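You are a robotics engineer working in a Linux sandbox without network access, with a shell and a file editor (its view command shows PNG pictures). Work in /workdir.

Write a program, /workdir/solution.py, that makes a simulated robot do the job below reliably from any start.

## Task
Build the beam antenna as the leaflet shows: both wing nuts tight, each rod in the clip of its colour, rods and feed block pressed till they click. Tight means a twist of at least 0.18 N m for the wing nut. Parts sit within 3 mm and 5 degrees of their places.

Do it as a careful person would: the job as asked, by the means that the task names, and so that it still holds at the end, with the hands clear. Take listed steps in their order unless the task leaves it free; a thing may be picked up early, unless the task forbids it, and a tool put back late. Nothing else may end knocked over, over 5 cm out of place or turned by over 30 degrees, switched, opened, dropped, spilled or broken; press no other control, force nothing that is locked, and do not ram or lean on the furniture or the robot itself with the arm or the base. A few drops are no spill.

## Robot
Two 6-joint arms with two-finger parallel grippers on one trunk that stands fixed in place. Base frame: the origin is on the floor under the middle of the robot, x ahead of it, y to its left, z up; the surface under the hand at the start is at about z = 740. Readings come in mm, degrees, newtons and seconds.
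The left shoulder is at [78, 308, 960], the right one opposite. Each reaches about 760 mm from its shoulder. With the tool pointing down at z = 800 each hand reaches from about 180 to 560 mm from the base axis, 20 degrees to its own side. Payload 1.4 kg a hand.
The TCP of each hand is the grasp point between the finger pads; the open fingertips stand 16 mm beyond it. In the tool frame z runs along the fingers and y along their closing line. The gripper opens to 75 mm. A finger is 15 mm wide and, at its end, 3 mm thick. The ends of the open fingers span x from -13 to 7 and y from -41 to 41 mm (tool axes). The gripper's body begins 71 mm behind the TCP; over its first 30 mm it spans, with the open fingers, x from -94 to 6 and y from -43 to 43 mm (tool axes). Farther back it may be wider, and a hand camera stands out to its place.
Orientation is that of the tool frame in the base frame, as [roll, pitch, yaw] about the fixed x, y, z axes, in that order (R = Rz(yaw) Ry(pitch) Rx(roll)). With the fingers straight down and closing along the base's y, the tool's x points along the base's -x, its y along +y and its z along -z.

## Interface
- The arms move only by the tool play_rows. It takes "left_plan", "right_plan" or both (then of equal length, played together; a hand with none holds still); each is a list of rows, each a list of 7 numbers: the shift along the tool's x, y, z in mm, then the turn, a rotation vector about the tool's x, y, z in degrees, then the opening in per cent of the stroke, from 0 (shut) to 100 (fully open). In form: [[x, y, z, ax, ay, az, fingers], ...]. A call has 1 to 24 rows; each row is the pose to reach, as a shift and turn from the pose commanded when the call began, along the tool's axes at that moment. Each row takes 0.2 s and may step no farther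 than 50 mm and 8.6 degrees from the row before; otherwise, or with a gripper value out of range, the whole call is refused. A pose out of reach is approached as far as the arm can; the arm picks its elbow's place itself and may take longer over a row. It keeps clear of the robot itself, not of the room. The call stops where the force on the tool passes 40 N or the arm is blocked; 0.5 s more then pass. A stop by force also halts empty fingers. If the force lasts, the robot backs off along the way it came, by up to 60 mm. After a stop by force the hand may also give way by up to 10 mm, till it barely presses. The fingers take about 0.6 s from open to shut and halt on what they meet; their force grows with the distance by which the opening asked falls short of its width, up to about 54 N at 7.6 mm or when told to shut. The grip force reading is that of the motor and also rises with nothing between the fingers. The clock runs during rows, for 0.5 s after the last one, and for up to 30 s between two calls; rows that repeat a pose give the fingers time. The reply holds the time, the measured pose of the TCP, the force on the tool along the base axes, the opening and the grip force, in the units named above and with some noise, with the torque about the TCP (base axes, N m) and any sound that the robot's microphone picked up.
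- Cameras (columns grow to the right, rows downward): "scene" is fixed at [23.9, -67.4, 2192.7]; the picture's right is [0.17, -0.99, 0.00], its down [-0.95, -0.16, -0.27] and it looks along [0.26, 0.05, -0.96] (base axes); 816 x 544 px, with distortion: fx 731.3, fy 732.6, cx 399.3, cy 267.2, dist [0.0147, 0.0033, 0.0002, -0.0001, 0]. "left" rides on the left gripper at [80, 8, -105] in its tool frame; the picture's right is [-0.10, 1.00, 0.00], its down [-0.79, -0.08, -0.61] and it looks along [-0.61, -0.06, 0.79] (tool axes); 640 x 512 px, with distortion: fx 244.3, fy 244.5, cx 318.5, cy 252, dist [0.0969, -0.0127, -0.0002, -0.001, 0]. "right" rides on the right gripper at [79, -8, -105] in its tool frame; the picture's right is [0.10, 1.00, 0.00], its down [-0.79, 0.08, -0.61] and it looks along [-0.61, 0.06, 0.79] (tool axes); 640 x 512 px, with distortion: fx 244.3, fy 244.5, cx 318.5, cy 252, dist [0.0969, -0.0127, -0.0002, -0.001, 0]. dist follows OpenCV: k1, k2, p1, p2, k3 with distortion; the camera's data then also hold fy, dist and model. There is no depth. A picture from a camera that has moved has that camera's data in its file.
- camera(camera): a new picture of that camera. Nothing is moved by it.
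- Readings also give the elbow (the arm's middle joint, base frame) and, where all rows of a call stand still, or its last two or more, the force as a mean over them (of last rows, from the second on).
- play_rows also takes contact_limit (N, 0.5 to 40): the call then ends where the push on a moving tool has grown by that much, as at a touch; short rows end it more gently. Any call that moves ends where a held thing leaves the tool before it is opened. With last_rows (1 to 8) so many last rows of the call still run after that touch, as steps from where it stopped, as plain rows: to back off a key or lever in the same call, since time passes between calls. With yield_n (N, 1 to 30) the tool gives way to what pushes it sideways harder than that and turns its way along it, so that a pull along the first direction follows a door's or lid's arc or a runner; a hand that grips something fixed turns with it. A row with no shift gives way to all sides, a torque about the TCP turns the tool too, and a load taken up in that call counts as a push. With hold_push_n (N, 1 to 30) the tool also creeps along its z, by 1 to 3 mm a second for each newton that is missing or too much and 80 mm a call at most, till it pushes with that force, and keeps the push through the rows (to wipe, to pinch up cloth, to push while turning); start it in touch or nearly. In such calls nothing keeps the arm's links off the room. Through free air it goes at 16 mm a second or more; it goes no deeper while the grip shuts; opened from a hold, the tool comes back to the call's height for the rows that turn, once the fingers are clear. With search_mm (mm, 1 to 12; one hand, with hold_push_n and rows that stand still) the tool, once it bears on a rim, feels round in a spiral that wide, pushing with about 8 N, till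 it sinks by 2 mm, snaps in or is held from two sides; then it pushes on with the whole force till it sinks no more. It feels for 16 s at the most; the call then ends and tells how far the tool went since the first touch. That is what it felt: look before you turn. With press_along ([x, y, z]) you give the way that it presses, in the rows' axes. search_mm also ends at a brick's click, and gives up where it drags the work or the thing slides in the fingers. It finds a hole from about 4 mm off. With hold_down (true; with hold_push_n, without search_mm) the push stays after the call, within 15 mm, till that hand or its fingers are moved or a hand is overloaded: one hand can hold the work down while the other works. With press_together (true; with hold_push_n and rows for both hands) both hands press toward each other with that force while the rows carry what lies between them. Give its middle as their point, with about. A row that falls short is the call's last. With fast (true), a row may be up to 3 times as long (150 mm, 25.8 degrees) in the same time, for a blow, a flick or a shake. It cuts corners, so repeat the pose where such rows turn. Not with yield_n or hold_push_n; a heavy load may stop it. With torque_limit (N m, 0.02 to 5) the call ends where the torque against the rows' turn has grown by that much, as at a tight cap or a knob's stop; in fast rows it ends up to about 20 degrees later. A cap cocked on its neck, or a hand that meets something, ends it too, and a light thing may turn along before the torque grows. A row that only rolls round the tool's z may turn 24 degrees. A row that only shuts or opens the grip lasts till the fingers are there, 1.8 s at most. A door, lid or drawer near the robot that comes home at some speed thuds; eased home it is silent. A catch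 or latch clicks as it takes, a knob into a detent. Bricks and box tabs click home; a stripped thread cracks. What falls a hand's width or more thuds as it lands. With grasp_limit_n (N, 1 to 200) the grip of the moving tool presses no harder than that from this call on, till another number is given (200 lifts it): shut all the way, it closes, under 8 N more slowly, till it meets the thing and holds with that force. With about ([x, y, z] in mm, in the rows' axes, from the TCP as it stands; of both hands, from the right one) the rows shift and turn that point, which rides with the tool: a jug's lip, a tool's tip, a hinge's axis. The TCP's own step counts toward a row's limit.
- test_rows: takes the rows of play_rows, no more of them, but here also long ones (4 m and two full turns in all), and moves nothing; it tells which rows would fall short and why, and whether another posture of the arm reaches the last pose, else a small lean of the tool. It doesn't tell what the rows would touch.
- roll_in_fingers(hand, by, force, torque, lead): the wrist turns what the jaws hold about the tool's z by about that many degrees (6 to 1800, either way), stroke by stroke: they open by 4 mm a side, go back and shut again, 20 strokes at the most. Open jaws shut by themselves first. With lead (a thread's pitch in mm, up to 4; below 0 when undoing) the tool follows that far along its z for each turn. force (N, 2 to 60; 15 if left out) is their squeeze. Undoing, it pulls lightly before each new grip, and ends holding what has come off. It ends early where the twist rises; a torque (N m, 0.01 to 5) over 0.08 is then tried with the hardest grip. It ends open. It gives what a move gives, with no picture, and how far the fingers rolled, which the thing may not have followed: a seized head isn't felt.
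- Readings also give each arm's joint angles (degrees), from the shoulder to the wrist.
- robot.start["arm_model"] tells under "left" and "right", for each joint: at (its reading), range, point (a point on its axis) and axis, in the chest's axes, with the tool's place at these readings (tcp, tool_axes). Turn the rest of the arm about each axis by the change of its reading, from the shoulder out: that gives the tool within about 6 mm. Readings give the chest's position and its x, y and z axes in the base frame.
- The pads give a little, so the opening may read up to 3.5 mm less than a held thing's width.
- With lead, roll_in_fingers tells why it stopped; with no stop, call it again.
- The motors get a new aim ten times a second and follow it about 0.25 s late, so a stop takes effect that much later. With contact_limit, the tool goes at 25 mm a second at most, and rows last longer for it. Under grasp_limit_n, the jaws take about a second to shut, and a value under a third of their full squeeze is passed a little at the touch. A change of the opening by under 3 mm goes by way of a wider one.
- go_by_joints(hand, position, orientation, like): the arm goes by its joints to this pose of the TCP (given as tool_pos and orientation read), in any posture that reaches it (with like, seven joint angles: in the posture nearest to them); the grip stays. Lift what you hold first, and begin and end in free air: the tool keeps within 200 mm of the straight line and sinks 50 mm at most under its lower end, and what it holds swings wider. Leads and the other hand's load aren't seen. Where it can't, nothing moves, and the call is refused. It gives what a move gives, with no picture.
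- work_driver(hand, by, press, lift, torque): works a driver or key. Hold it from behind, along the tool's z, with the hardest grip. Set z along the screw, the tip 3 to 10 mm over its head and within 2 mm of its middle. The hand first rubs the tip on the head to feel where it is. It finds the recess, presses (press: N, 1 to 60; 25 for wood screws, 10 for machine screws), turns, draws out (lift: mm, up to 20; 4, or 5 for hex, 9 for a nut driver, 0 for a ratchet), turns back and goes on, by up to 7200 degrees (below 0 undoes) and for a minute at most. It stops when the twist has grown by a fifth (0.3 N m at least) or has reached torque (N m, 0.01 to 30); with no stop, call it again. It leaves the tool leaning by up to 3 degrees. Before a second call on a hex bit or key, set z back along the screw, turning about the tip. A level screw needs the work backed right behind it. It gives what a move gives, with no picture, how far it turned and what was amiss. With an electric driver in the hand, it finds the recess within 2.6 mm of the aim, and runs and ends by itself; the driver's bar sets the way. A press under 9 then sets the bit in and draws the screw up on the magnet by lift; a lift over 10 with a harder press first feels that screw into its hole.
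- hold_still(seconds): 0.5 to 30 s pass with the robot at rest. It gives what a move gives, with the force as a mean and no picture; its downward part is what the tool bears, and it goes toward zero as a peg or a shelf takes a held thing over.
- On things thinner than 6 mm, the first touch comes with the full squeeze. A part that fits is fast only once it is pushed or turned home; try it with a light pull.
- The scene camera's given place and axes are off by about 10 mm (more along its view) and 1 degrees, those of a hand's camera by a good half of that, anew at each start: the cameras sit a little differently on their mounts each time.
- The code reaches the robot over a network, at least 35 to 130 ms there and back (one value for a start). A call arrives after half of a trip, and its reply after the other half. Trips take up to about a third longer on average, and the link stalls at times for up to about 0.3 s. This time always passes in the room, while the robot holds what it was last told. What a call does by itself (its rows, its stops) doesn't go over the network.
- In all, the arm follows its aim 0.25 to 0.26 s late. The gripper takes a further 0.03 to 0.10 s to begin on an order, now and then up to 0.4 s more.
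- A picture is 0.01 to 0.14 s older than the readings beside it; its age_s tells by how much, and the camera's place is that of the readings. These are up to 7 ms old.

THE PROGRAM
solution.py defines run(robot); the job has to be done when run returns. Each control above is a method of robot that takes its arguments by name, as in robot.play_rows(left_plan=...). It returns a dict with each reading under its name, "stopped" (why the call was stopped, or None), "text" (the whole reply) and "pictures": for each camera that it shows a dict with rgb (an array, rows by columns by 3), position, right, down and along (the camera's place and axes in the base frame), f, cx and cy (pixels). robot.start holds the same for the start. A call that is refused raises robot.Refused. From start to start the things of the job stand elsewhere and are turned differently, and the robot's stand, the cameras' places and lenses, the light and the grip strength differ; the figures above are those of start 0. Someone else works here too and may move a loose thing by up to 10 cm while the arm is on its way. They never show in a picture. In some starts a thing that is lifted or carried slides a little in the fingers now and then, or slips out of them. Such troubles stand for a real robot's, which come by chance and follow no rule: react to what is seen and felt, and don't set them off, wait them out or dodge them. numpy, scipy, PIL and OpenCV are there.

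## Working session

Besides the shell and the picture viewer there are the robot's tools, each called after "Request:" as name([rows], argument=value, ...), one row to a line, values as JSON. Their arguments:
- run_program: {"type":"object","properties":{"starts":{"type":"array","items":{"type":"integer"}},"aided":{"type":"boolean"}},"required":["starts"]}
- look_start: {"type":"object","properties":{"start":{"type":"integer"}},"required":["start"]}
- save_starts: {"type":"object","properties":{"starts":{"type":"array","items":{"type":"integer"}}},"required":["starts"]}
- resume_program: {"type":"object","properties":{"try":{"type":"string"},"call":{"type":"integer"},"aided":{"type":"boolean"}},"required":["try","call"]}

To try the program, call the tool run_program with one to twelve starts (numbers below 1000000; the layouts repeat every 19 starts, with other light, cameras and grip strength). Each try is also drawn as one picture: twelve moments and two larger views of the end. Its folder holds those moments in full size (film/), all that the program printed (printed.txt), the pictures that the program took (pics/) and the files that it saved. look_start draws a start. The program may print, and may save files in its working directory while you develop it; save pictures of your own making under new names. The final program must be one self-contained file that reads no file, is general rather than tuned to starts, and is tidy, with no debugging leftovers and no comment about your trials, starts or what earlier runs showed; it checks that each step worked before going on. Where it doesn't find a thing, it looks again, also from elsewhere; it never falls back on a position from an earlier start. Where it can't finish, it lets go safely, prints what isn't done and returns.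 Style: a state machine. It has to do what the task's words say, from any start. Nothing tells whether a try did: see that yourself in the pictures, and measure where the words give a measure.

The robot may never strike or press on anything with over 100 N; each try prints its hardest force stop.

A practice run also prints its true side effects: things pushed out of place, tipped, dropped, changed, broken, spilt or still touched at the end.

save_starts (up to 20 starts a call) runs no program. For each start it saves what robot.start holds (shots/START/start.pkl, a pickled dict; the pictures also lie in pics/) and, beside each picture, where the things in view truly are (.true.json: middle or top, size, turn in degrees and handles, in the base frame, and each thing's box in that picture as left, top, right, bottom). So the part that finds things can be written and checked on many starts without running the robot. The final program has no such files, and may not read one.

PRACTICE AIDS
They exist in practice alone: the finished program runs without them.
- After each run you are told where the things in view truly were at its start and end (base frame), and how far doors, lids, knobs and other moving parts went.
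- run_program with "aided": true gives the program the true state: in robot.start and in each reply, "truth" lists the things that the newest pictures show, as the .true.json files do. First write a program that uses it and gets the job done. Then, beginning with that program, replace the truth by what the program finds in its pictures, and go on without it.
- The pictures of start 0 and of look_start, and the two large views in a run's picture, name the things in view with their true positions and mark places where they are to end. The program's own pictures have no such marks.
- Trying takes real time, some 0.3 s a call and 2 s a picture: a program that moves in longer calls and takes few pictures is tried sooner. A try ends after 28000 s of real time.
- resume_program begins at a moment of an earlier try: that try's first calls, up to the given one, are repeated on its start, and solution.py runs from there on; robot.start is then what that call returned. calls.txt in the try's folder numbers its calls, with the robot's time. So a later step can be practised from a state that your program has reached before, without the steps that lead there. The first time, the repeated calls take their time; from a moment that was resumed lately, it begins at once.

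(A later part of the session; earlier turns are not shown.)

View /workdir/v/s.png

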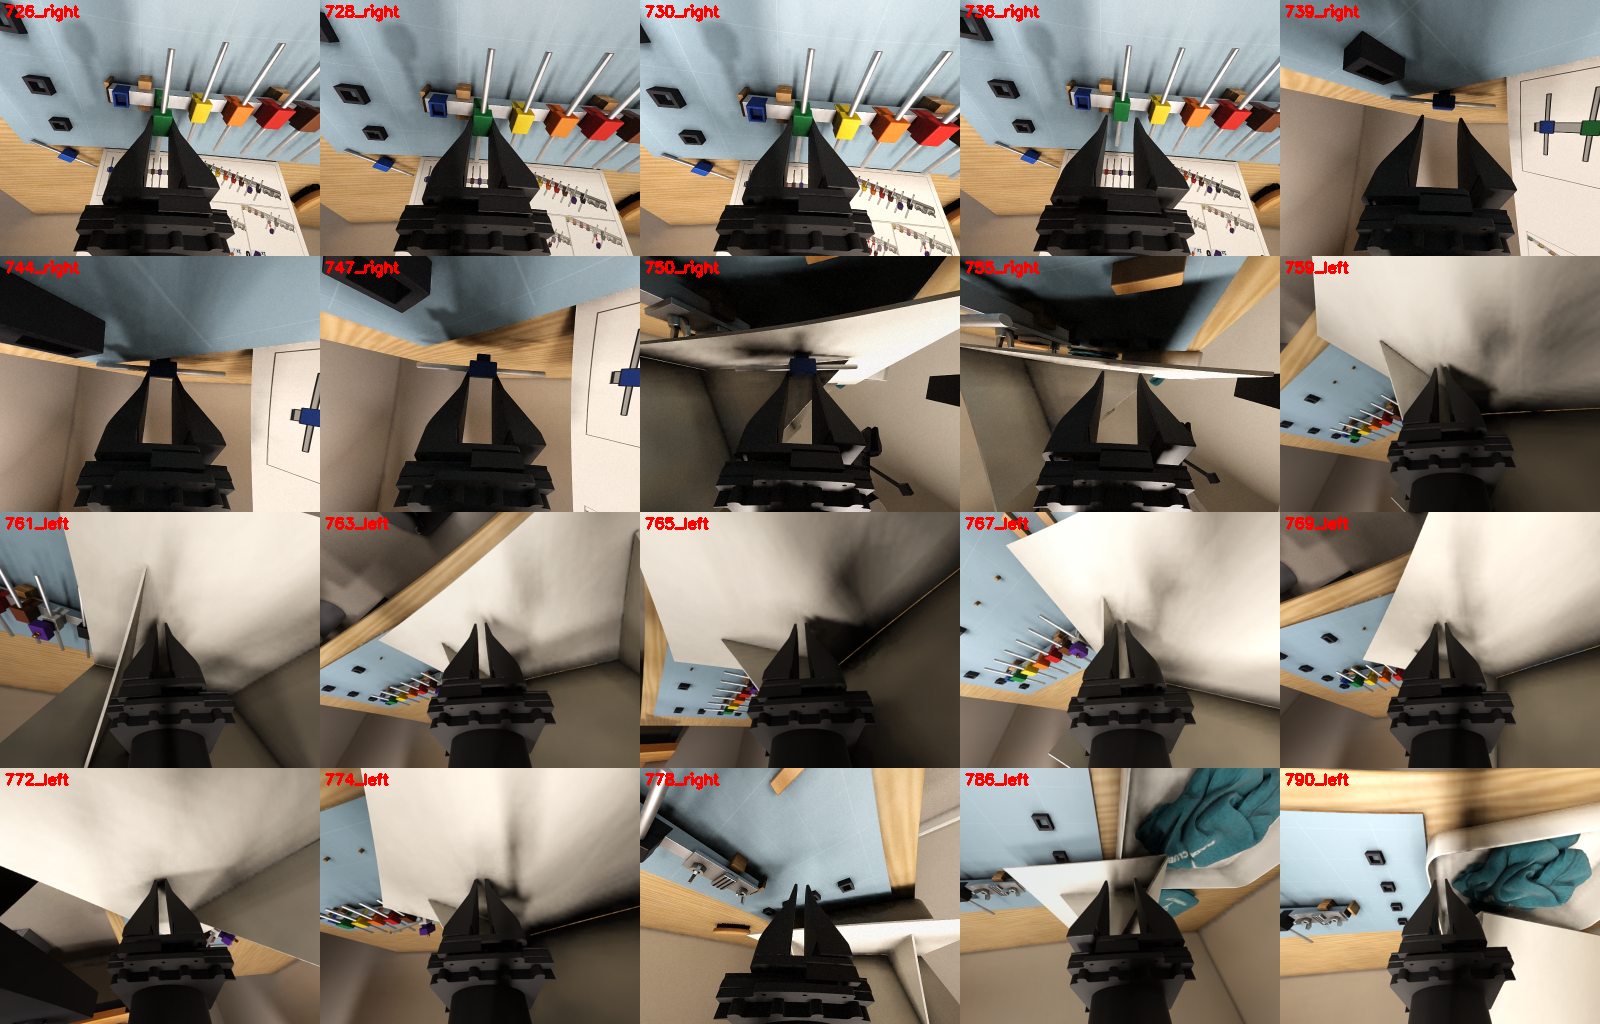

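```bash
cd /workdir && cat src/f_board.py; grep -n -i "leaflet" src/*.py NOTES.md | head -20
```

```text
# ---------------------------------------------------------------------------- finding the board


def hide_hand(view, tool, opening, margin):
    """Marks the pixels that the camera's own hand covers."""
    mask = np.zeros(view.blind.shape, np.uint8)
    for corners in hand_shape(round(opening)).corners:
        outline = cv2.convexHull(view.pixels(carry(tool, corners)).astype(np.int32))
        cv2.fillConvexPoly(mask, outline, 1)
    view.blind = cv2.dilate(mask, np.ones((2 * margin + 1,) * 2, np.uint8)) > 0


class MatPixels:
    """A picture's pixels that show the pale blue mat, and those of the table round it."""

    def __init__(self, view, middle):
        tones = cv2.GaussianBlur(view.rgb, (0, 0), 1.5).astype(np.float32) + 4
        red, green, blue = np.log(tones).transpose(2, 0, 1)
        colours = np.dstack([blue - red, 2 * green - red - blue, tones.mean(2)])
        grid = np.stack(np.meshgrid(np.arange(-200, 200, 8.0), np.arange(-500, 500, 8.0), [MAT]), -1).reshape(-1, 3)
        pixels = view.pixels(grid + middle)
        seen = view.sample(colours, np.vstack([pixels[view.shows(pixels)], view.lens[:2, 2]]))
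        seen = seen[seen[:, 2] >= 0.55 * np.percentile(seen[:, 2], 80)]
        usual = np.median(seen[seen[:, 0] >= np.percentile(seen[:, 0], 65, method="lower")], axis=0)
        off = colours - usual
        clear = (colours[..., 2] > 0.4 * usual[2]) & ~view.blind
        mat = clear & (off[..., 0] > -0.08) & (off[..., 0] < 0.15) & (abs(off[..., 1]) < 0.1)
        mat = cv2.morphologyEx(mat.astype(np.uint8), cv2.MORPH_OPEN, np.ones((5, 5), np.uint8))
        table = (clear & (off[..., 0] < -0.3)).astype(np.uint8)
        near = np.ones((31, 31), np.uint8)
        groups = [mat, mat & cv2.dilate(table, near), table & cv2.dilate(mat, near)]
        groups = [np.argwhere(group)[:, ::-1] for group in groups]
        groups = [group[np.linspace(0, len(group) - 1, min(len(group), 400)).astype(int)] for group in groups]
        self.inside = np.repeat([1, 1, -1], [len(group) for group in groups])
        self.rays = view.rays(np.vstack(groups)) @ view.pose[:3, :3] if len(self.inside) else np.zeros((0, 3))

    def misfit(self, cameras, tolerance):
        """For rows of camera poses on the bench: how many pixels would fall on the wrong side of the mat's edge."""
        rays = self.rays @ cameras[:, :3, :3].transpose(0, 2, 1)
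        eye = cameras[:, None, :3, 3]
        spots = eye[..., :2] + rays[..., :2] * (MAT - eye[..., 2:]) / np.minimum(rays[..., 2:], -1e-3)
        wrong = np.maximum(np.maximum(MAT_LOW - spots, spots - MAT_HIGH).max(2) * self.inside, 0)
        return (wrong / (wrong + tolerance)).sum(1)


def find_stand(views):
    """Roughly the robot's base frame on the bench, from pictures whose poses are in the base frame."""
    pixels = [MatPixels(view, np.array([480, 0, 0])) for view in views]
    best = np.array([500.0, 0, 0])
    for steps, counts in (((40, 40, 1), (5, 10, 0)), ((12, 12, 3), (3, 3, 3))):
        trials = best + np.array(list(itertools.product(*(range(-n, n + 1) for n in counts)))) * steps
        stands = np.array([turn(-yaw * Z) @ shift(-x, -y, 0) for x, y, yaw in trials])
        cost = sum(p.misfit(stands @ view.pose, 40) for p, view in zip(pixels, views)) + trials[:, 2] ** 2
        best = trials[cost.argmin()]
    return stands[cost.argmin()]


def find_board(view, doubt):
    """Locates a camera whose pose is only roughly known: first by the mat, then by the fixture's edges."""
    pixels, given, random = MatPixels(view, np.zeros(3)), view.pose, np.random.default_rng(0)
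    mean, scatter = np.zeros(6), doubt
    for tolerance in np.geomspace(40, 4, 12):
        steps = random.multivariate_normal(mean, scatter, 200)
        cameras = np.tile(given, (len(steps), 1, 1))
        cameras[:, :3, :3] = Rotation.from_rotvec(steps[:, 3:], degrees=True).as_matrix() @ given[:3, :3]
        cameras[:, :3, 3] += steps[:, :3]
        cost = pixels.misfit(cameras, tolerance) + (steps @ np.linalg.inv(doubt) * steps).sum(1)
        best = steps[cost.argsort()[:25]]
        mean, scatter = best.mean(0), 0.3 * scatter + np.cov(best.T)
    view.pose = nudge(given, mean)
    starts = np.vstack([np.zeros(6), random.multivariate_normal(np.zeros(6), scatter + doubt / 100, 4)])
    eye = view.pose[:3, 3]
    results = [fit(FIXTURE, nudge(shift(eye), start) @ shift(-eye), [view], doubt, (12, 8, 5, 3, 2), (), np.eye(4),
                   600, eye) for start in starts]
    board = max(results, key=lambda result: result[1])[0]
    view.pose = given
    return inverse(board) @ nudge(given, mean)


# ---------------------------------------------------------------------------- the bench


def shape_of(name):
    return SHAPES[name.split()[0]]


def part_balls(name, pose):
    cloud = shape_of(name).cloud
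    cloud = cloud[np.unique(np.floor(cloud / 4).astype(int), axis=0, return_index=True)[1]]
    return np.c_[carry(pose, cloud), np.full(len(cloud), 1.0)]


def ground(points, margin=2):
    """The height of the mat or the table under these points."""
    inside = ((points[..., :2] > MAT_LOW - margin) & (points[..., :2] < MAT_HIGH + margin)).all(-1)
    return np.where(inside, MAT, TABLE)


def headroom(points):
    """How far these points are from the ground, and from the zones behind and beside the board that are kept free."""
    x, y, z = points[..., 0], abs(points[..., 1]), points[..., 2]
    behind = np.maximum.reduce([0.58 * (z - TABLE) - 0.81 * (x - 178), y - 250, z - 1010])
    beside = np.maximum.reduce([495 - y, 0.7 * (z - 822 - (y - 495)), z - 875])
    return np.minimum.reduce([z - ground(points), behind, beside])


class Obstacles:
    """Surface points that the hand and its load must keep clear of."""

    FAR = 16.0

    def __init__(self, clouds):
        points = np.vstack(clouds)
        self.tree, self.top = cKDTree(points, balanced_tree=False), points[:, 2].max()

    def clearance(self, poses, balls, floor=True):
        """For rows of poses: the least gap that these balls leave, up to FAR."""
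        poses = np.reshape(poses, (-1, 4, 4))
        points = balls[:, :3] @ poses[:, :3, :3].transpose(0, 2, 1) + poses[:, None, :3, 3]
        radius = np.broadcast_to(balls[:, 3], points.shape[:2])
        gaps = np.minimum(headroom(points) - radius if floor else np.full(radius.shape, self.FAR), self.FAR)
        for low, high in ((-9, 6), (6, 15), (15, 50)):
            near = (radius > low) & (radius <= high) & (points[..., 2] - radius < self.top + self.FAR)
            distance = self.tree.query(points[near], eps=0.05, distance_upper_bound=high + self.FAR)[0]
            gaps[near] = np.minimum(gaps[near], distance - radius[near])
        return gaps.min(1)

    def shortfall(self, pose, balls, corners):
        """How much too near to things these balls come, shifted from a pose by way of these corners."""
        corners = np.vstack([np.zeros(3), corners])
        gone = np.r_[0, np.cumsum(np.linalg.norm(np.diff(corners, axis=0), axis=1))]
        steps = np.arange(0, gone[-1] + 1, 3)
        shifts = np.column_stack([np.interp(steps, gone, column) for column in corners.T])
        gaps = self.clearance([shift(step) @ pose for step in shifts], balls, False)
        return max(0, (np.minimum(4, gaps[0] - 1.5 + 0.15 * steps) - gaps).max())


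class Bench:
    """What is known of the bench: where the boom lies, what is on it, and where the loose parts are."""

    BOOM_DOUBT = np.diag([0.6, 1.5, 0.1, 0.02, 0.2, 0.1]) ** 2

    def __init__(self):
        self.boom, self.assembly = np.eye(4), BOOM
        self.mounted, self.loose = {}, {}

    def mount(self, name, seat):
        """Notes a part as sitting on the boom, at a pose in the boom's frame; None takes it off."""
        self.loose.pop(name, None)
        self.mounted = {key: pose for key, pose in {**self.mounted, name: seat}.items() if pose is not None}
        self.assembly = joined([(BOOM, np.eye(4)), *((shape_of(key), pose) for key, pose in self.mounted.items())])

    def parts(self, without=None):
        return [(shape_of(name), pose) for name, pose in self.loose.items() if name != without]

    def things(self, without=None):
        return [(BOARD, np.eye(4)), (self.assembly, self.boom), *self.parts(without)]

    def obstacles(self, without=None, more=()):
        return Obstacles([carry(pose, shape.cloud) for shape, pose in [*self.things(without), *more]])

    def locate(self, view, doubt, reaches, others, start=None):
        """Finds a picture's camera by the board and the boom, which may have slid in its cradle.

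        Gives the camera's pose, the share of edges found, the information on the camera, and the boom's pose.
        """
        eye = view.pose[:3, 3]
        moved = np.eye(4) if start is None else view.pose @ inverse(start)
        lever = lever_matrix(eye - BOOM.middle)
        play = lever @ self.BOOM_DOUBT @ lever.T
        covariance = np.block([[doubt, doubt], [doubt, doubt + play]])
        rest = shift(carry(self.boom, BOOM.middle) * [1, 1, 0]) @ turn(heading(self.boom[:3, 0]) * Z)
        (board, boom), found, information = fit_together(
            [BOARD, self.assembly], [moved, moved @ rest], [np.eye(4), rest], [view], covariance, eye, reaches,
            [*others, *self.parts()], 450)
        on_boom = information[6:, 6:]
        information = information[:6, :6] + np.linalg.solve(np.eye(6) + on_boom @ play, on_boom)
        found = np.concatenate(found)
        return inverse(board) @ view.pose, found.sum() / (len(found) + 10), information, inverse(board) @ boom
src/a_geometry.py:1:"""Builds the beam antenna of the leaflet with a two-armed robot.
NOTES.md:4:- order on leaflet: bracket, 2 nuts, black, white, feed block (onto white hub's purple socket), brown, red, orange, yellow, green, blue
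```

```bash
cd /workdir && cat src/d_things.py; cat dev/exp.py | head -80
```

```text
# ---------------------------------------------------------------------------- the kit and the hand

TABLE, MAT, BOOM_TOP, STUD_TOP = 740.0, 752.0, 785.7, 797.2
MAT_LOW, MAT_HIGH = np.array([-195.0, -430.0]), np.array([145.0, 430.0])
STUDS = (218.0, 160.0)
CLIPS = {"black": 116, "white": 64, "brown": 22, "red": -22, "orange": -68, "yellow": -116, "green": -166, "blue": -218}
LENGTHS = {"black": 176, "white": 164, "brown": 154, "red": 150, "orange": 146, "yellow": 142, "green": 138,
           "blue": 134}
HOLDERS = list(itertools.product((-130, -60, 10, 80), (-338, 338)))
STROKE = 75.0


def board_shape():
    """The work board with its cradle, holders, rails and pegs."""
    shape = Shape(2.5)
    for side in (-1, 1):
        for y in (189, 0, -191):
            shape.box((side * 16.3 - 5.4, y - 9, MAT), (side * 16.3 + 5.4, y + 9, 777.5), 0.8)
        shape.box((-14.6, side * 240.45 - 3.05, MAT), (14.6, side * 240.45 + 3.05, 777.1), 0.8)
    for place in HOLDERS:
        shape.socket(place, (11.15, 12.1), (6.8, 7.8), MAT, 763.5)
    shape.socket((-143, -140), (11.2, 9.2), (6.8, 4.7), MAT, 763.6)
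    for y in (158, 122):
        shape.box((-165, y - 5, MAT), (-121, y + 5, 765.3), 0.8)
    for y in (35, -40):
        shape.cylinder((-143, y, MAT), (-143, y, 759.8), 2.2, (False, True))
    shape.spacing = 8
    shape.box([*MAT_LOW, TABLE], [*MAT_HIGH, MAT], foot=False)
    return shape.done()


def boom_shape():
    shape = Shape(2.5)
    shape.box((-9.6, -234.3, 765.7), (9.6, 234.3, BOOM_TOP))
    for y in CLIPS.values():
        shape.socket((0, y), (10.15, 9.2), (7.05, 6.0), BOOM_TOP, 794.3)
        shape.box((-10.15, y - 9.2, 771.8), (10.15, y + 9.2, BOOM_TOP), edges=False)
        for side in (-1, 1):
            shape.edge((side * 10.15, y - 9.2, 771.8), (side * 10.15, y + 9.2, 771.8), side * X, -Z)
            for end in (-1, 1):
                corner = np.array([side * 10.15, y + end * 9.2, 0])
                shape.edge(corner + 771.8 * Z, corner + BOOM_TOP * Z, side * X, end * Y)
    for y in STUDS:
        shape.cylinder((0, y, BOOM_TOP), (0, y, STUD_TOP), 2.6, (False, True))
    return shape.done()


def rod_shape(colour):
    """A rod along y, on its plug."""
    shape = Shape(1.5)
    shape.box((-10, -14, 8), (10, 14, 23.8), 1.2)
    shape.box((-5.9, -6.9, 0), (5.9, 6.9, 8.5))
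    if colour == "white":
        shape.socket((0, 0), (6.9, 8.95), (5.2, 7.2), 23.8, 31.8)
    shape.spacing = 3
    for side in (-1, 1):
        shape.cylinder((0, side * 14, 15.8), (0, side * LENGTHS[colour] / 2, 15.8), 3, (False, True))
    return shape.done()


def feed_shape():
    shape = Shape(1.5)
    shape.box((-10, -15, 7), (10, 15, 23), 1.5)
    shape.box((-4, -6, 0), (4, 6, 7.5))
    shape.cylinder((0, 0, 23), (0, 0, 30.6), 3.2, (False, True))
    return shape.done()


def nut_shape():
    """A wing nut with its wings along x."""
    shape = Shape(1.0)
    shape.cylinder((0, 0, 0), (0, 0, 9.1), 6)
    shape.circle(9.1 * Z, Z, 3, hole=True)
    shape.circle(0 * Z, -Z, 3, hole=True)
    wing = [(5, 1.45), (9.6, 4.05), (15.9, 11.3), (15.6, 19.1), (10.8, 19.7), (5, 9.05)]
    for side in (-1, 1):
        shape.plate([(side * x, z) for x, z in wing], 1.3, range(5))
    return shape.done()


def bracket_shape():
    """The mast bracket with its holes along x."""
    shape = Shape(2.0)
    shape.box((-42, -17.9, 0), (42, 17.9, 4.2))
    for x in (-29, 29):
        shape.circle(np.array([x, 0, 4.2]), Z, 3.7, hole=True)
        shape.circle(np.array([x, 0, 0]), -Z, 3.7, hole=True)
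    shape.box((-7.3, -17, 2.5), (7.3, 17, 12), 1.5, foot=False)
    shape.spacing = 4
    for x in (-4.9, -3.3, -0.8, 0.8, 3.3, 4.9):
        shape.edge((x, -15, 12.3), (x, 15, 12.3), Z, Z)
    return shape.done()


# Cross-sections of a finger: z, front and back x, and inner and outer y from its pad.
FINGER = [(16, 5.7, -3.8, 0, 2.75), (8, 6.2, -11.2, 0, 4.15), (-2, 6, -20.7, 0.3, 5.6), (-20, 7.3, -34.7, 1.1, 9.8),
          (-38, 6.5, -44, 2.4, 18.7), (-55, 6.5, -75, 3, 24.5), (-71, 6, -94, 3, 24.5)]


def finger_rings(opening, side):
    return [np.array([(x, side * (opening / 2 + y), z)
                      for x, y in ((front, outer), (front, inner), (back, inner), (back, inner + 2))])
            for z, front, back, inner, outer in FINGER]


@functools.lru_cache(maxsize=64)
def hand_shape(opening):
    """The fingers and the gripper's body, in the tool frame."""
    shape = Shape(1.5)
    for side in (-1, 1):
        rings = finger_rings(opening, side)
        shape.edge(rings[0][0], rings[0][1], X, Z, count=2)
        shape.edge(rings[0][1], rings[0][2], -side * Y, Z)
        for k, (a, b) in enumerate(zip(rings, rings[1:])):
            if k < 4:
                shape.edge(a[0], b[0], X, unit(side * Y + 0.5 * Z - 0.3 * X))
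                shape.edge(a[1], b[1], X, -side * Y)
                shape.edge(a[2], b[2], -X, -side * Y)
            shape.solid(np.vstack([a, b]))
    shape.box((-94, -50, -105), (8, 50, -54), edges=False)
    shape.box((-80, -38, -170), (-5, 38, -100), edges=False)
    return shape.done()


@functools.lru_cache(maxsize=64)
def hand_balls(opening):
    """Balls (x, y, z, radius) that cover the hand, with more to spare the farther they are from the fingertips."""
    balls, table = [], np.array(FINGER, float)[::-1]
    for z in (14.7, 12, 9, 5.5, 1.5, -3, -8.5, -15, -23, -32, -42, -53, -65):
        front, back, inner, outer = (np.interp(z, table[:, 0], column) for column in table[:, 1:].T)
        for share in np.linspace(0, 1, int((front - back) / (3 + 0.11 * (16 - z))) + 1):
            half = np.interp(share, (0, 1), ((outer - inner) / 2, 1.2))
            x = np.interp(share, (0, 1), (front - (outer - inner) / 2, back + 1.2))
            balls += [(x, side * (opening / 2 + inner + half), z, half + 0.05 * (16 - z)) for side in (-1, 1)]
    balls += [(x, y, -83, 15) for x in (-84, -64, -44, -24, -4) for y in (-33, -16, 0, 16, 33)]
    balls += [(0, y, -62, 11) for y in (-36, -18, 0, 18, 36)]
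    balls += [(85, y, -112, 15) for y in (-8, 8)] + [(x, 0, -115, 11) for x in (5, 20, 35, 50, 65)]
    balls += [(-44, 0, z, radius) for z, radius in ((-115, 38), (-150, 42), (-190, 48), (-230, 48))]
    return np.array(balls)


BOARD, BOOM = board_shape(), boom_shape()
FIXTURE = joined([(BOARD, np.eye(4)), (BOOM, np.eye(4))])
SHAPES = {**{colour: rod_shape(colour) for colour in CLIPS}, "feed": feed_shape(), "nut": nut_shape(),
          "bracket": bracket_shape()}
"""harness for experiments"""
from load import *
import traceback
class Rec:
    """records the calls"""
    def __init__(s,robot): s.r=robot; s.start=robot.start; s.Refused=robot.Refused; s.n=0; s.f=open('log.txt','w'); s.calls=[]; s.truth=robot.start.get('truth'); s.t=0
    def __getattr__(s,name):
        def call(**k):
            r=getattr(s.r,name)(**k); s.n+=1; s.t=r.get('t',s.t)
            if r.get('truth'): s.truth=r['truth']
            s.calls.append((name,k,{a:b for a,b in r.items() if a!='pictures'})); return r
        return call
    def log(s,*a): print(f'[{s.n} {s.t}]',*a,file=s.f,flush=True)
    def save(s): pickle.dump(s.calls,open('calls.pkl','wb'))
def down(p,yaw=0,tilt=0,side=0): return shift(p)@turn(yaw*Z)@turn(-tilt*Y)@turn(side*X)@np.diag([-1.,1,-1,1])
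def pack(v):
    return dict(png=cv2.imencode('.png',v.rgb)[1],lens=v.lens,dist=v.dist,pose=v.pose,blind=np.packbits(v.blind),**{k:getattr(v,k) for k in('found','tool','surprise','note','doubt') if hasattr(v,k)})
def unpack(d):
    v=View.__new__(View); v.__dict__.update(d); v.rgb=cv2.imdecode(d['png'],1); v.blind=np.unpackbits(d['blind']).reshape(v.rgb.shape[:2])>0; v.tones=cv2.GaussianBlur(v.rgb,(0,0),.6); v.odd=None; return v
def loadviews(run):
    out=[]
    with open(f'/workdir/runs/{run}/views.pkl','rb') as f:
        while True:
            try: out.append(unpack(pickle.load(f)))
            except EOFError: return out
def keep(v,note=None):
    v.note=note
    with open('views.pkl','ab') as f: pickle.dump(pack(v),f)
    return v
def wrapper(f):
    def run(robot):
        R=Rec(robot)
        try: f(R)
        except Exception: R.log(traceback.format_exc()); print(traceback.format_exc()[-600:])
        R.save(); print('cpu',round(time.process_time()),'t',R.t)
    return run
def checkpoint(R,name,arms,**more):
    rob={h:a.robot for h,a in arms.items()}
    for a in arms.values(): a.robot=None; a.reply={k:v for k,v in a.reply.items() if k!='pictures'}
    pickle.dump((R.n,arms,more),open(f'/workdir/dev/cp_{name}.pkl','wb')); print('checkpoint',name,R.n)
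    for h,a in arms.items(): a.robot=rob[h]
def restore(R,name):
    n,arms,more=pickle.load(open(f'/workdir/dev/cp_{name}.pkl','rb')); R.n=n
    for a in arms.values(): a.robot=R
    return arms,more
def things(R):
    """bench poses (upright parts) from the truth"""
    T={}
    for t in R.start['truth']: T.setdefault(t['name'],[]).append(t)
    b=np.array(T['antenna boom'][0]['centre'])*[1,1,0]; out={}
    for k,L in T.items():
        n=k.split()[0] if 'rod' in k else {'mast bracket':'bracket','wing nut':'nut','purple feed block':'feed'}.get(k)
        for i,t in enumerate(L):
            if n: out[n+(str(i) if n=='nut' else '')]=shift(np.array(t['centre'])-b)@turn(t['yaw']*Z)@shift(0,0,-t['size'][2]/2)
    return out,b
def tell(R,name,b):
    return [((np.array(t['centre'])-b).tolist(),t['yaw'],t['tilt']) for t in R.truth if name in t['name']]
def said(r): return {k:v for k,v in r.items() if not k.startswith(('left_','right_','chest','truth','text','pictures','left joints','right joints'))}
def grasp(c,closing,tilt,depth):
    """tool pose in the part frame"""
    y=np.array(closing,float); T=frame(cross(y,-Z),-Z,c)
    return T@turn(tilt*Y*-1)@shift(0,0,depth-16)
def lifted(a,goal,lift=12,pace=.8,**k):
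    q=a.solve(goal)[0]; s=np.linspace(0,1,30)[1:,None]
    a.travel(a.joints+(q-a.joints)*(s*s*(3-2*s))+np.sin(np.pi*s)*[0,-lift,lift/3,0,0,0],pace,**k)
def pick(R,a,shape,P,G,width,others=()):
    lifted(a,P@G@shift(0,0,-45),opening=width+18,rest=2)
    v=keep(a.look(),'pre'); P2,f,_=fit(shape,P,[v],[4,4,.5,1,1,5],(10,6,3,2)); R.log('seen',round(f,2),difference(P2,P)); P=P2
    a.slide(P@G,.35); off=a.settle(P@G,1.,3,height=1.2); R.log('at',off)
    a.grip(0,4); R.log('grip',a.opening,a.reply[a.side+'_finger_force'],a.force)
    H=inverse(a.pose)@P; H=shift(0,-carry(H,G[:3,3]+G[:3,2]*16)[1],0)@H
    a.slide(shift(0,0,45)@a.pose,.4,rest=2)
    return inhand(R,a,shape,H)[0]
def inhand(R,a,shape,H,note='held',scene=FIXTURE):
    v=a.look(scene,held=(shape,H)); blind=v.blind; hide_hand(v,v.tool,a.opening,1)
    pose=v.pose; v.pose=a.calibration.mount
    H2,f,I=fit(shape,H,[v],[2,.5,1.5,1,4,1.5],(6,4,2,2)); v.pose=pose; R.log('in hand',round(f,2),difference(H2@shift(shape.middle),H@shift(shape.middle)),'fixture',round(v.found,2),v.surprise)
    keep(v,(note,H2)); return H2,v
def boomfit(R,v,B,others,shape=BOOM):
    B2,f,I=fit(shape,B,[v],[1,1.5,.3,.1,.3,.2],(4,2,2),others,pivot=v.tool[:3,3]); R.log('boom',round(f,2),carry(B2,v.tool[:3,3])-v.tool[:3,3]); return B2
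```

```bash
cd /workdir && python - <<'E'
import json,glob
seen={}
for f in sorted(glob.glob('shots/*/pics/*true.json')+glob.glob('shots/*/*true.json')):
    d=json.load(open(f)); L=d if isinstance(d,list) else d.get('things',d)
    s=f.split('/')[1]
    for t in L:
        if any(k in t['name'] for k in('leaflet','boom','brush')): seen.setdefault(int(s),{})[t['name']]=t
for s in sorted(seen):
    b=seen[s].get('antenna boom',{}).get('centre',[0,0,0])
    print(s,b,[(k,[round(a-c) for a,c in zip(t['centre'],b[:2]+[0])],t.get('size'),t.get('yaw'),t.get('tilt')) for k,t in seen[s].items() if k!='antenna boom'])
E
for n in 739 744 747 750 755; do python -c "
import json;d=json.load(open('runs/032_start74/pics/${n}_right.json'));print($n,d['position'],d['right'],d['along'])"; done; cat src/h_route.py
```

```text
0 [460.0, -30.0, 782.0] []
1 [560.0, -130.0, 782.0] []
2 [510.0, -180.0, 782.0] []
3 [460.0, -80.0, 782.0] []
4 [560.0, -30.0, 782.0] []
5 [460.0, 20.0, 782.0] []
6 [510.0, 220.0, 782.0] []
7 [460.0, -30.0, 782.0] []
8 [460.0, -130.0, 782.0] []
9 [510.0, 20.0, 782.0] []
10 [460.0, 20.0, 782.0] []
11 [460.0, -80.0, 782.0] []
12 [510.0, -130.0, 782.0] []
13 [560.0, 70.0, 782.0] []
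14 [560.0, -30.0, 782.0] []
15 [510.0, -30.0, 782.0] []
17 [510.0, -130.0, 782.0] []
18 [560.0, -30.0, 782.0] []
19 [460.0, -30.0, 782.0] []
21 [510.0, -180.0, 782.0] []
22 [460.0, -80.0, 782.0] []
23 [560.0, -30.0, 782.0] []
24 [460.0, 20.0, 782.0] []
25 [510.0, 220.0, 782.0] []
26 [460.0, -30.0, 782.0] []
27 [460.0, -130.0, 782.0] []
28 [510.0, 20.0, 782.0] []
29 [460.0, 20.0, 782.0] []
30 [460.0, -80.0, 782.0] []
31 [510.0, -130.0, 782.0] []
32 [560.0, 70.0, 782.0] []
33 [560.0, -30.0, 782.0] []
34 [510.0, -30.0, 782.0] []
35 [560.0, -130.0, 782.0] []
36 [510.0, -130.0, 782.0] []
37 [560.0, -30.0, 782.0] []
739 [560.2, -394.1, 804.1] [0.6438, 0.7651, 0.0109] [0.7649, -0.6439, 0.0142]
744 [579.6, -414.3, 784.6] [0.6285, 0.7778, 0.0052] [0.7775, -0.6283, 0.0251]
747 [579.6, -410.4, 808.9] [0.6249, 0.7806, 0.0028] [0.7805, -0.6248, 0.0192]
750 [336.1, -29.9, 840.7] [-0.9173, 0.393, -0.0642] [0.3823, 0.9141, 0.1351]
755 [326.8, -47.8, 832.6] [-0.9177, 0.3911, -0.0695] [0.3758, 0.9115, 0.1668]


# ---------------------------------------------------------------------------- grips and routes

ORDER = ["bracket", "nut 1", "nut 2", "black", "white", "feed", "brown", "red", "orange", "yellow", "green", "blue"]
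NUT_SEAT, SOCKET_FLOOR = 791.0, 24.6
GRIP_ANGLES = wrap(np.arange(0, 360, 10))
SPARE_OPENING, LEAN_COST = 12.0, 0.35


def seats(name):
    """The poses in the boom's frame in which a part is in its place; for a nut, set on its stud."""
    if kind_of(name) == "nut":
        return np.array([shift(0, STUDS[int(name[-1]) - 1], STUD_TOP) @ turn(yaw * Z) for yaw in range(0, 360, 15)])
    y, z = {"bracket": (np.mean(STUDS), 0), "feed": (CLIPS["white"], SOCKET_FLOOR)}.get(name) or (CLIPS[name], 0)
    return np.array([shift(0, y, BOOM_TOP + z) @ turn(yaw * Z) for yaw in (90, -90)])


@dataclasses.dataclass
class Grip:
    """A way to hold a part, which may be turned about the closing line."""
    closing: np.ndarray
    point: tuple
    in_tool: tuple
    width: float
    floor: float
    angles: list
    risk: float = 0.0
    mounting_risk: float = 0.0
    lean: int = 0

    def pose(self, degrees, side=1):
        """The tool's pose in the part's frame, with the fingertips kept above the floor height."""
        along = turn(degrees * self.closing)[:3, :3] @ -Z
        T = frame(cross(side * self.closing, along), along, self.point) @ shift(-np.array(self.in_tool, float))
        lowest = carry(T, np.vstack(finger_rings(self.width, 1)[:2]))[:, 2].min()
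        return T @ shift(0, 0, -max(0, self.floor - lowest) / -along[2]) if abs(degrees) <= 55 else T


ANY, UPRIGHT, UP_OR_DOWN = [(0, 180)], [(0, 50)], [(0, 50), (130, 180)]
GRIPS = {
    "rod": [Grip(X, (0, 0, 15.8), (0, 0, 10), 20, 9.5, UP_OR_DOWN),
            Grip(Y, (0, 0, 15.8), (11, 0, 11), 28, 4, ANY, 0.3, 0.9, 1),
            Grip(Y, (0, 0, 15.8), (1, 0, 20.3), 28, 0, ANY, 0.6, 0.9, 1),
            Grip(Y, (0, 0, 15.8), (-10, 0, 16), 28, 0, ANY, 0.6, 0.9, 1)],
    "feed": [Grip(X, (0, 0, 15), (0, 0, 11), 20, 8.5, ANY, 0, 0, 1),
             Grip(Y, (0, 0, 15), (0, 0, 12), 30, 8.5, ANY, 0.05, 0.05, 1)],
    "nut": [Grip(X, (0, 0, 15), (0, 0, 12), 31.6, 9, ANY, 0, 0, 2),
            Grip(Y, (0, 0, 6), (0.5, 0, 13), 12, 2.2, UP_OR_DOWN, 0.3, 0.3)],
    "bracket": [Grip(X, (0, 0, 9), (0, 0, 12), 18.5, 5.2, UPRIGHT),
                Grip(Y, (0, 0, 6), (0, 0, 11), 35.8, 1.7, ANY, 0.2, 0.2, 8)]}

# Holds that only serve to fetch a part: the axes that the closing line may have, the point held, the width there,
# the range of that point's z in the tool frame, how far askew the fingers may close, and the risk.
FETCHES = {
    "rod": [(X, (0, 0, 15.8), 20, (9, 16), 18, 0), (Y, (0, 0, 15.8), 28, (12, 20), 12, 0.5),
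            *((X + Z, (0, y, 15.8), 6, (9, 13), 18, abs(y) / 120) for y in (-52, -30, 30, 52))],
    "feed": [(X, (0, 0, 15), 20, (8, 16), 25, 0), (Y, (0, 0, 15), 30, (8, 16), 22, 0)],
    "nut": [(X, (0, 0, 15), 31.6, (10, 15), 22, 0), (Y, (0, 0, 6), 12, (11, 15), 42, 0),
            *((Y, (x, 0, 15), 2.6, (9, 14), 42, 0.4) for x in (-13, 13)),
            *((Z, (0, y, 4.55), 9.1, (12, 14.5), 28, 0.4) for y in (-4, 4))],
    "bracket": [(X, (0, 0, 9), 18.5, (11, 14), 18, 0), (Y, (0, 0, 6), 35.8, (9, 14), 20, 0.1),
                *((Z, (x, y, 2.1), 4.2, (7, 13), 25, 0.5) for x in (-22, 22) for y in (-9, 9))]}


@dataclasses.dataclass
class Pick:
    """How to pick a part up: the tool's pose in the part's frame before the fingers close, and after."""
    cost: float
    arm: Arm = None
    before: np.ndarray = None
    after: np.ndarray = None
    width: float = 0.0
    opening: float = 0.0


def tilts(tools):
    return np.degrees(np.arccos(np.clip(-tools[..., 2, 2], -1, 1)))


def posture_costs(arm, tools):
    """A cost for rows of tool poses that grows as they lean over and as the joints near their limits."""
    body = hand_balls(40)[hand_balls(40)[:, 3] > 10]
    usable = tilts(tools) < 58
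    usable[usable] = (tools[usable][:, 2, :3] @ body[:, :3].T + tools[usable][:, 2, 3:] - body[:, 3]).min(1) > TABLE
    costs = np.full(len(tools), np.inf, np.float32)
    costs[usable] = arm.strain(tools[usable]) + (tilts(tools[usable]) / 70) ** 2
    return costs


def tightness(tools, opening, obstacles, rises):
    """A cost for tool poses, and the ways to and from them, that grows as the hand comes near other things.

    It is infinite where the closing fingers would take hold of something else too.
    """
    balls, closed = hand_balls(round(opening)), hand_balls(max(0, round(opening - SPARE_OPENING)))
    tips, rest = balls[balls[:, 2] > 0], balls[balls[:, 2] <= 0]
    gaps = np.minimum(obstacles.clearance(tools, tips) + 2, obstacles.clearance(tools, rest))
    gaps *= obstacles.clearance(tools, closed[abs(closed[:, 2]) < 10], False) > 0
    for moved in (tools @ shift(0, 0, -14), tools @ shift(0, 0, -BACK_OFF), *(shift(0, 0, z) @ tools for z in rises)):
        if (free := gaps > 0).any():
            gaps[free] = np.minimum(gaps[free], obstacles.clearance(moved[free], balls))
    return np.where(gaps > 0, 0.15 * np.maximum(0, 6 - gaps) + 1.2 * np.maximum(0, 2 - gaps), np.inf)


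def span(shape, grasps):
    """For rows of tool poses in a part's frame: the opening at which the fingers just pass the part."""
    points = (thinned(shape.cloud, 2.5) - grasps[:, None, :3, 3]) @ grasps[:, :3, :3]
    back = np.interp(points[..., 2], *np.array(FINGER)[::-1, [0, 2]].T)
    between = (points[..., 2] < 17.5) & (points[..., 0] < 7.5) & (points[..., 0] > back - 1.5)
    return 2 * (abs(points[..., 1]) * between).max(1)


class Grasps:
    """All grasps of one kind of part, and what each costs at each place where the part may be put down."""

    def __init__(self, kind, arms):
        self.kind, self.arms = kind, arms
        rows = list(itertools.product(GRIPS[kind], (1, -1), GRIP_ANGLES))
        self.grips, self.angles = [grip for grip, _, _ in rows], np.array([a for _, _, a in rows])
        self.poses = np.array([grip.pose(a, side) for grip, side, a in rows])
        self.widths = np.array([grip.width for grip in self.grips])
        self.mounting_risks = np.array([grip.mounting_risk for grip in self.grips])
        longest = Obstacles([SHAPES["black" if kind == "rod" else kind].cloud])
        self.risks = np.array([
            grip.risk if any(low <= abs(a) <= high for low, high in grip.angles)
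            and longest.clearance(T, hand_balls(round(grip.width + 6)), False)[0] > -0.5 else np.inf
            for (grip, _, a), T in zip(rows, self.poses)], np.float32)
        self.places = self.table = None

    def reach(self, poses):
        """For each arm, pose of the part and grasp: the cost of the posture and of the grip."""
        usable = np.isfinite(self.risks)
        costs = np.full((len(self.arms), len(poses), len(self.poses)), np.inf, np.float32)
        tools = (poses[:, None] @ self.poses[usable]).reshape(-1, 4, 4)
        for cost, arm in zip(costs, self.arms):
            cost[:, usable] = posture_costs(arm, tools).reshape(len(poses), -1)
        return costs + self.risks

    def staging(self):
        """Places on the bare mat where the part may be put down, and the costs of all grasps there."""
        if self.table is None:
            rests = [laid(self.kind, rest @ shift(-CORES[self.kind])) for rest in RESTS[self.kind][:2]]
            draws = np.random.default_rng(0).uniform((-178, -310, 0), (125, 310, 360), (7000, 3))
            places = np.array([shift(x, y, 0) @ turn(yaw * Z) @ rests[k % 3 == 0]
                               for k, (x, y, yaw) in enumerate(draws)])
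            fixture = Obstacles([FIXTURE.cloud])
            self.places = places[fixture.clearance(places, coarse_balls(model(self.kind)), False) > 4][:2200]
            self.table = np.concatenate([self.reach(some) for some in np.array_split(self.places, 22)], axis=1)
        return self.places, self.table

    def crowding(self, pose, wanted, obstacles, rises):
        """A cost for each wanted grasp of the part at this pose that grows as the hand comes near other things."""
        costs = np.full(len(self.poses), np.inf, np.float32)
        for width in np.unique(self.widths[wanted]):
            some = wanted & (self.widths == width)
            costs[some] = tightness(pose @ self.poses[some], width + SPARE_OPENING, obstacles, rises)
        return costs

    def gripping(self, pose, obstacles):
        """For each arm and grasp, the cost of picking the part up where it lies."""
        costs = self.reach(pose[None])[:, 0]
        return costs + self.crowding(pose, np.isfinite(costs).any(0), obstacles, (RISE,))

    def leaned(self, costs):
        """The costs of putting the part down, given that it may be let go leaning, and then falls flat."""
        families = costs.reshape(*costs.shape[:-1], -1, len(GRIP_ANGLES))
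        limits = np.array([grip.lean for grip in self.grips[::len(GRIP_ANGLES)]])[:, None]
        least = families
        for step in range(-limits.max(), limits.max() + 1):
            extra = np.where(abs(step) <= limits, LEAN_COST * abs(step), np.inf).astype(np.float32)
            least = np.minimum(least, np.roll(families, step, -1) + extra)
        return least.reshape(costs.shape)

    def like(self, grasp):
        """Which of the grasps hold the part nearly as this one does."""
        point = shift(carry(grasp, (0, 0, 12)))
        off = differences(np.linalg.inv(self.poses) @ point, (inverse(grasp) @ point)[None])
        return (np.linalg.norm(off[:, :3], axis=1) < 7) & (np.linalg.norm(off[:, 3:], axis=1) < 11)

    def fetch(self, pose, obstacles, seed=0):
        """The best of many holds that may be askew, for a part that no proper grasp can get at."""
        random, best, count = np.random.default_rng(seed), Pick(np.inf), 2500
        for arm, (axes, point, width, depths, limit, risk) in itertools.product(self.arms, FETCHES[self.kind]):
            angles = np.c_[random.normal(heading(pose[:3, 3] - arm.base), 35, count), random.uniform(-57, 10, count),
                           random.uniform(-160, 160, count)]
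            before = np.tile(np.eye(4), (count, 1, 1))
            before[:, :3, :3] = pose[:3, :3].T @ Rotation.from_euler("ZYZ", angles, True).as_matrix() @ DOWN[:3, :3]
            depth = random.uniform(*depths, count)
            before[:, :3, 3] = point - before[:, :3, 2] * depth[:, None]
            line = before[:, :3, 1]
            skew = np.degrees(np.arccos((line * unit(line * axes)).sum(1).clip(-1, 1)))
            costs = risk + (skew / limit) ** 2 + 0.6 * (depth - depths[0]) / np.ptp(depths)
            costs = np.where(skew < limit, costs, np.inf)
            costs[skew < limit] += posture_costs(arm, pose @ before[skew < limit])
            some = [k for k in np.argsort(costs)[:220] if costs[k] < best.cost]
            if not some:
                continue
            before, line, costs, skew = before[some], line[some], costs[some], skew[some]
            after = np.array([turn(a * unit(cross(y, unit(y * axes))), np.array(point)) @ T
                              for a, y, T in zip(skew, line, before)])
            costs[span(model(self.kind), after) > width + 1.5] = np.inf
            openings = 4 * np.ceil((np.maximum(span(model(self.kind), before), width) + 7) / 4)
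            for opening in np.unique(openings[np.isfinite(costs)]):
                alike = (openings == opening) & np.isfinite(costs)
                costs[alike] += tightness(pose @ before[alike], opening, obstacles, (RISE,))
            if costs[k := costs.argmin()] < best.cost:
                best = Pick(costs[k], arm, before[k], after[k], width, openings[k])
        return best


def coarse_balls(shape):
    points = thinned(shape.cloud, 14)
    return np.c_[points, np.full(len(points), 5.0)]


def covered(name, pose, obstacles, height):
    """Whether something is in the way of lifting this part straight up by this much."""
    return obstacles.shortfall(pose, part_balls(name, np.eye(4)), [height * Z]) > 0.5


def dislike(poses, avoided):
    """For rows of poses: near how many of the avoided ones each is."""
    return sum(np.linalg.norm(poses[:, :3, 3] - pose[:3, 3], axis=1) < 40 for pose in avoided)


def tipped(kind, flats, lean):
    """For rows of poses of a part that lies flat: the poses with this lean from which it would fall into them."""
    hull, poses = model(kind).hull, flats @ lean
    corners = hull[(poses[:, 2, :3] @ hull.T).argmin(1)]
    poses[:, :2, 3] += np.einsum("nij,nj->ni", (flats - poses)[:, :2, :3], corners)
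    poses[:, 2, 3] = MAT - (poses[:, 2, :3] * corners).sum(1)
    return poses


def settled(kind, pose):
    """How a part will most likely lie once it is let go at this pose."""
    ways = [way @ turn(half * Z) for _, _, way in other_ways(kind, pose) for half in (0, 180)]
    flat = min(ways, key=lambda way: norm(rotvec(way @ inverse(pose))))
    start = tipped(kind, flat[None], turn(rotvec(inverse(flat) @ pose)))[0]
    return laid(kind, shift(pose[:3, 3] - start[:3, 3]) @ flat)


def upcoming(bench, names):
    """The shapes and poses that these parts will have on the boom."""
    return [(shape_of(name), bench.boom @ seats(name)[0]) for name in names]


class Route:
    """The cheapest way to get one part to its place, if need be by putting it down and gripping it anew.

    If other parts are to be mounted before it, the route begins by putting it down where it stays within reach.
    """

    HOP = 1.0

    def __init__(self, grasps, bench, name, coming=(), away_from=None):
        self.grasps, self.bench, self.name, self.early, self.away_from = grasps, bench, name, bool(coming), away_from
        self.now = bench.obstacles(name)
        self.later = bench.obstacles(name, upcoming(bench, coming)) if coming else self.now
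        self.seats = bench.boom @ seats(name)
        costs = self.turnable(grasps.reach(self.seats))
        for k, seat in enumerate(self.seats):
            wanted = np.isfinite(costs[:, k]).any(0) & (abs(grasps.angles) <= 50)
            costs[:, k] += grasps.crowding(seat, wanted, self.later, (14, RISE))
        self.finish = (costs.min(1) + grasps.mounting_risks).astype(np.float32)
        self.places = None

    def turnable(self, costs):
        """The costs at each seat, along the second axis, allowing for the first turn that a nut is given."""
        return np.maximum.reduce([np.roll(costs, k, 1) for k in range(5 if kind_of(self.name) == "nut" else 1)])

    def stage(self):
        """Finds the free places for putting the part down."""
        if self.places is None:
            places, table = self.grasps.staging()
            balls = coarse_balls(shape_of(self.name))
            gaps = np.min([self.later.clearance(shift(0, 0, z) @ places, balls, False) for z in (0, 16, 32)], axis=0)
            costs = 0.015 * (Obstacles.FAR - gaps)
            neighbours = [(pose, 90, 0.5) for name, pose in self.bench.loose.items() if name != self.name]
            for pose, radius, cost in neighbours + [(self.away_from, 220, 3)] * (self.away_from is not None):
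                costs += cost * np.maximum(0, 1 - np.linalg.norm(places[:, :2, 3] - pose[:2, 3], axis=1) / radius)
            free = (gaps > 4) & np.isfinite(table).any((0, 2))
            self.places, self.checked = places[free], np.zeros(free.sum(), bool)
            self.table, self.rents = table[:, free], costs[free].astype(np.float32)
            self.putting = self.grasps.leaned(self.table)
            self.appraise()

    def appraise(self):
        """Works out what remains to be done from each place, and from each arm and grasp by way of a put-down."""
        holding = self.finish
        for _ in range(3):
            self.lying = (self.table + holding[:, None]).min((0, 2), initial=np.inf) + self.rents + self.HOP
            self.onward = (self.putting + self.lying[:, None]).min(1, initial=np.inf)
            holding = np.minimum(self.finish, self.onward)

    def holds_good(self, place):
        """Whether the crowding at all places on the way on from this one was known; if not, it now is at one more."""
        for _ in range(3):
            if not self.checked[place]:
                wanted = np.isfinite(self.table[:, place]).any(0)
                self.table[:, place] += self.grasps.crowding(self.places[place], wanted, self.later, (RISE,))
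                self.putting[:, place], self.checked[place] = self.grasps.leaned(self.table[:, place]), True
                self.appraise()
                return False
            costs = self.table[:, place] + np.minimum(self.finish, self.onward)
            arm, grasp = np.unravel_index(costs.argmin(), costs.shape)
            if self.finish[arm, grasp] <= self.onward[arm, grasp]:
                break
            place = (self.putting[arm, :, grasp] + self.lying).argmin()
        return True

    def pick(self, shunned=()):
        """The start of the best route from where the part lies. Shunned picks have failed before."""
        pose, grasps = self.bench.loose[self.name], self.grasps
        if covered(self.name, pose, self.now, 9):
            return Pick(np.inf)
        start = grasps.gripping(pose, self.now)
        for failed in shunned:
            start[grasps.arms.index(failed.arm)] += 0.7 * grasps.like(failed.before)
        costs = start + (np.inf if self.early or self.away_from is not None else self.finish)
        if np.isfinite(start).any() and costs.min() > start.min() + self.HOP + 0.3:
            self.stage()
            for _ in range(150 if len(self.places) else 0):
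                round_about = start + self.onward
                arm, grasp = np.unravel_index(round_about.argmin(), start.shape)
                if round_about.min() >= costs.min():
                    break
                if self.holds_good((self.putting[arm, :, grasp] + self.lying).argmin()):
                    costs = np.minimum(costs, round_about)
                    break
        arm, k = np.unravel_index(costs.argmin(), costs.shape)
        best = Pick(float(costs.min()), grasps.arms[arm], grasps.poses[k], grasps.poses[k], grasps.widths[k],
                    grasps.widths[k] + SPARE_OPENING)
        for seed in range(4 * (start.min() > 1.5 or best.cost > 12)):
            fetch = grasps.fetch(pose, self.now, 4 * len(shunned) + seed)
            fetch.cost += self.HOP + 1.2
            if (best := min(best, fetch, key=lambda pick: pick.cost)).cost < 5:
                break
        return best

    def destination(self, arm, held, lay, impatience, avoided=()):
        """The best place for the part that this arm holds: its cost, the part's pose, and whether that is its seat."""
        kind, grasp, opening = self.grasps.kind, inverse(held), max(arm.opening + 1, 4) + SPARE_OPENING - 2
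        like, best = self.grasps.like(grasp), (np.inf, None, False)
        if like.any() and not self.early and self.away_from is None:
            costs = self.turnable(posture_costs(arm, self.seats @ grasp)[None])[0] + dislike(self.seats, avoided)
            costs[costs < 9] += tightness(self.seats[costs < 9] @ grasp, opening, self.now, (14, RISE))
            risk = (self.grasps.risks + self.grasps.mounting_risks)[like].min()
            best = costs.min() + risk - impatience, self.seats[costs.argmin()], True
        if best[0] > self.HOP + 0.3:
            self.stage()
            limit = max([0, *(grip.lean for grip in itertools.compress(self.grasps.grips, like))])
            steps, halves = np.array(list(itertools.product(range(-limit, limit + 1), (0, 180)))).T
            poses = np.array([tipped(kind, self.places @ turn(half * Z), turn(10 * step * grasp[:3, 1]))
                              for step, half in zip(steps, halves)])
            costs = np.array([posture_costs(arm, some @ grasp) for some in poses])
            costs += LEAN_COST * abs(steps[:, None]) + dislike(self.places, avoided)
            for _ in range(300 if len(self.places) else 0):
                way, place = np.unravel_index((costs + self.lying).argmin(), costs.shape)
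                if (cost := costs[way, place] + self.lying[place]) >= best[0]:
                    break
                pose = poses[way, place]
                cost += tightness((pose @ grasp)[None], opening, self.now, (RISE,))[0]
                if cost >= best[0] or self.holds_good(place):
                    costs[way, place], best = np.inf, min(best, (cost, pose, False), key=lambda option: option[0])
        if best[0] > 4:
            best = min(best, self.anywhere(arm, held, lay, avoided), key=lambda option: option[0])
        note("destination", best[0], best[2], None if best[1] is None else best[1][:3, 3])
        return best

    def anywhere(self, arm, held, lay, avoided):
        """The best free place to let the part go much as it lay, for a hold that suits no better way to lie."""
        kind, grasp, best = self.grasps.kind, inverse(held), (np.inf, None, False)
        opening, balls = max(arm.opening + 1, 4) + SPARE_OPENING - 2, coarse_balls(shape_of(self.name))
        level = laid(kind, shift(-carry(lay, CORES[kind])) @ lay)
        fingers = carry(level @ grasp, np.vstack(finger_rings(opening, 1) + finger_rings(opening, -1)))
        level = shift(0, 0, max(0, MAT + 2.5 - fingers[:, 2].min())) @ level
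        draws = np.random.default_rng(0).uniform((-160, -290, 0), (110, 290, 360), (2500, 3))
        poses = np.array([shift(x, y, 0) @ turn(yaw * Z) @ level for x, y, yaw in draws])
        costs = posture_costs(arm, poses @ grasp) + dislike(poses, avoided)
        poses, costs = poses[costs < 3], costs[costs < 3]
        gaps = np.min([self.later.clearance(shift(0, 0, z) @ poses, balls, False) for z in (0, 16, 32)], axis=0)
        costs += np.where(gaps > 6, 0.1 * (Obstacles.FAR - gaps), np.inf)
        self.stage()
        onward = np.minimum(self.finish, self.onward)
        for k in np.argsort(costs)[:min(40, np.isfinite(costs).sum())]:
            cost = costs[k] + tightness((poses[k] @ grasp)[None], opening, self.now, (RISE,))[0] + self.HOP + 1
            if cost < best[0]:
                cost += min(15, (self.grasps.gripping(settled(kind, poses[k]), self.later) + onward).min())
                best = min(best, (cost, poses[k], False), key=lambda option: option[0])
        return best
```

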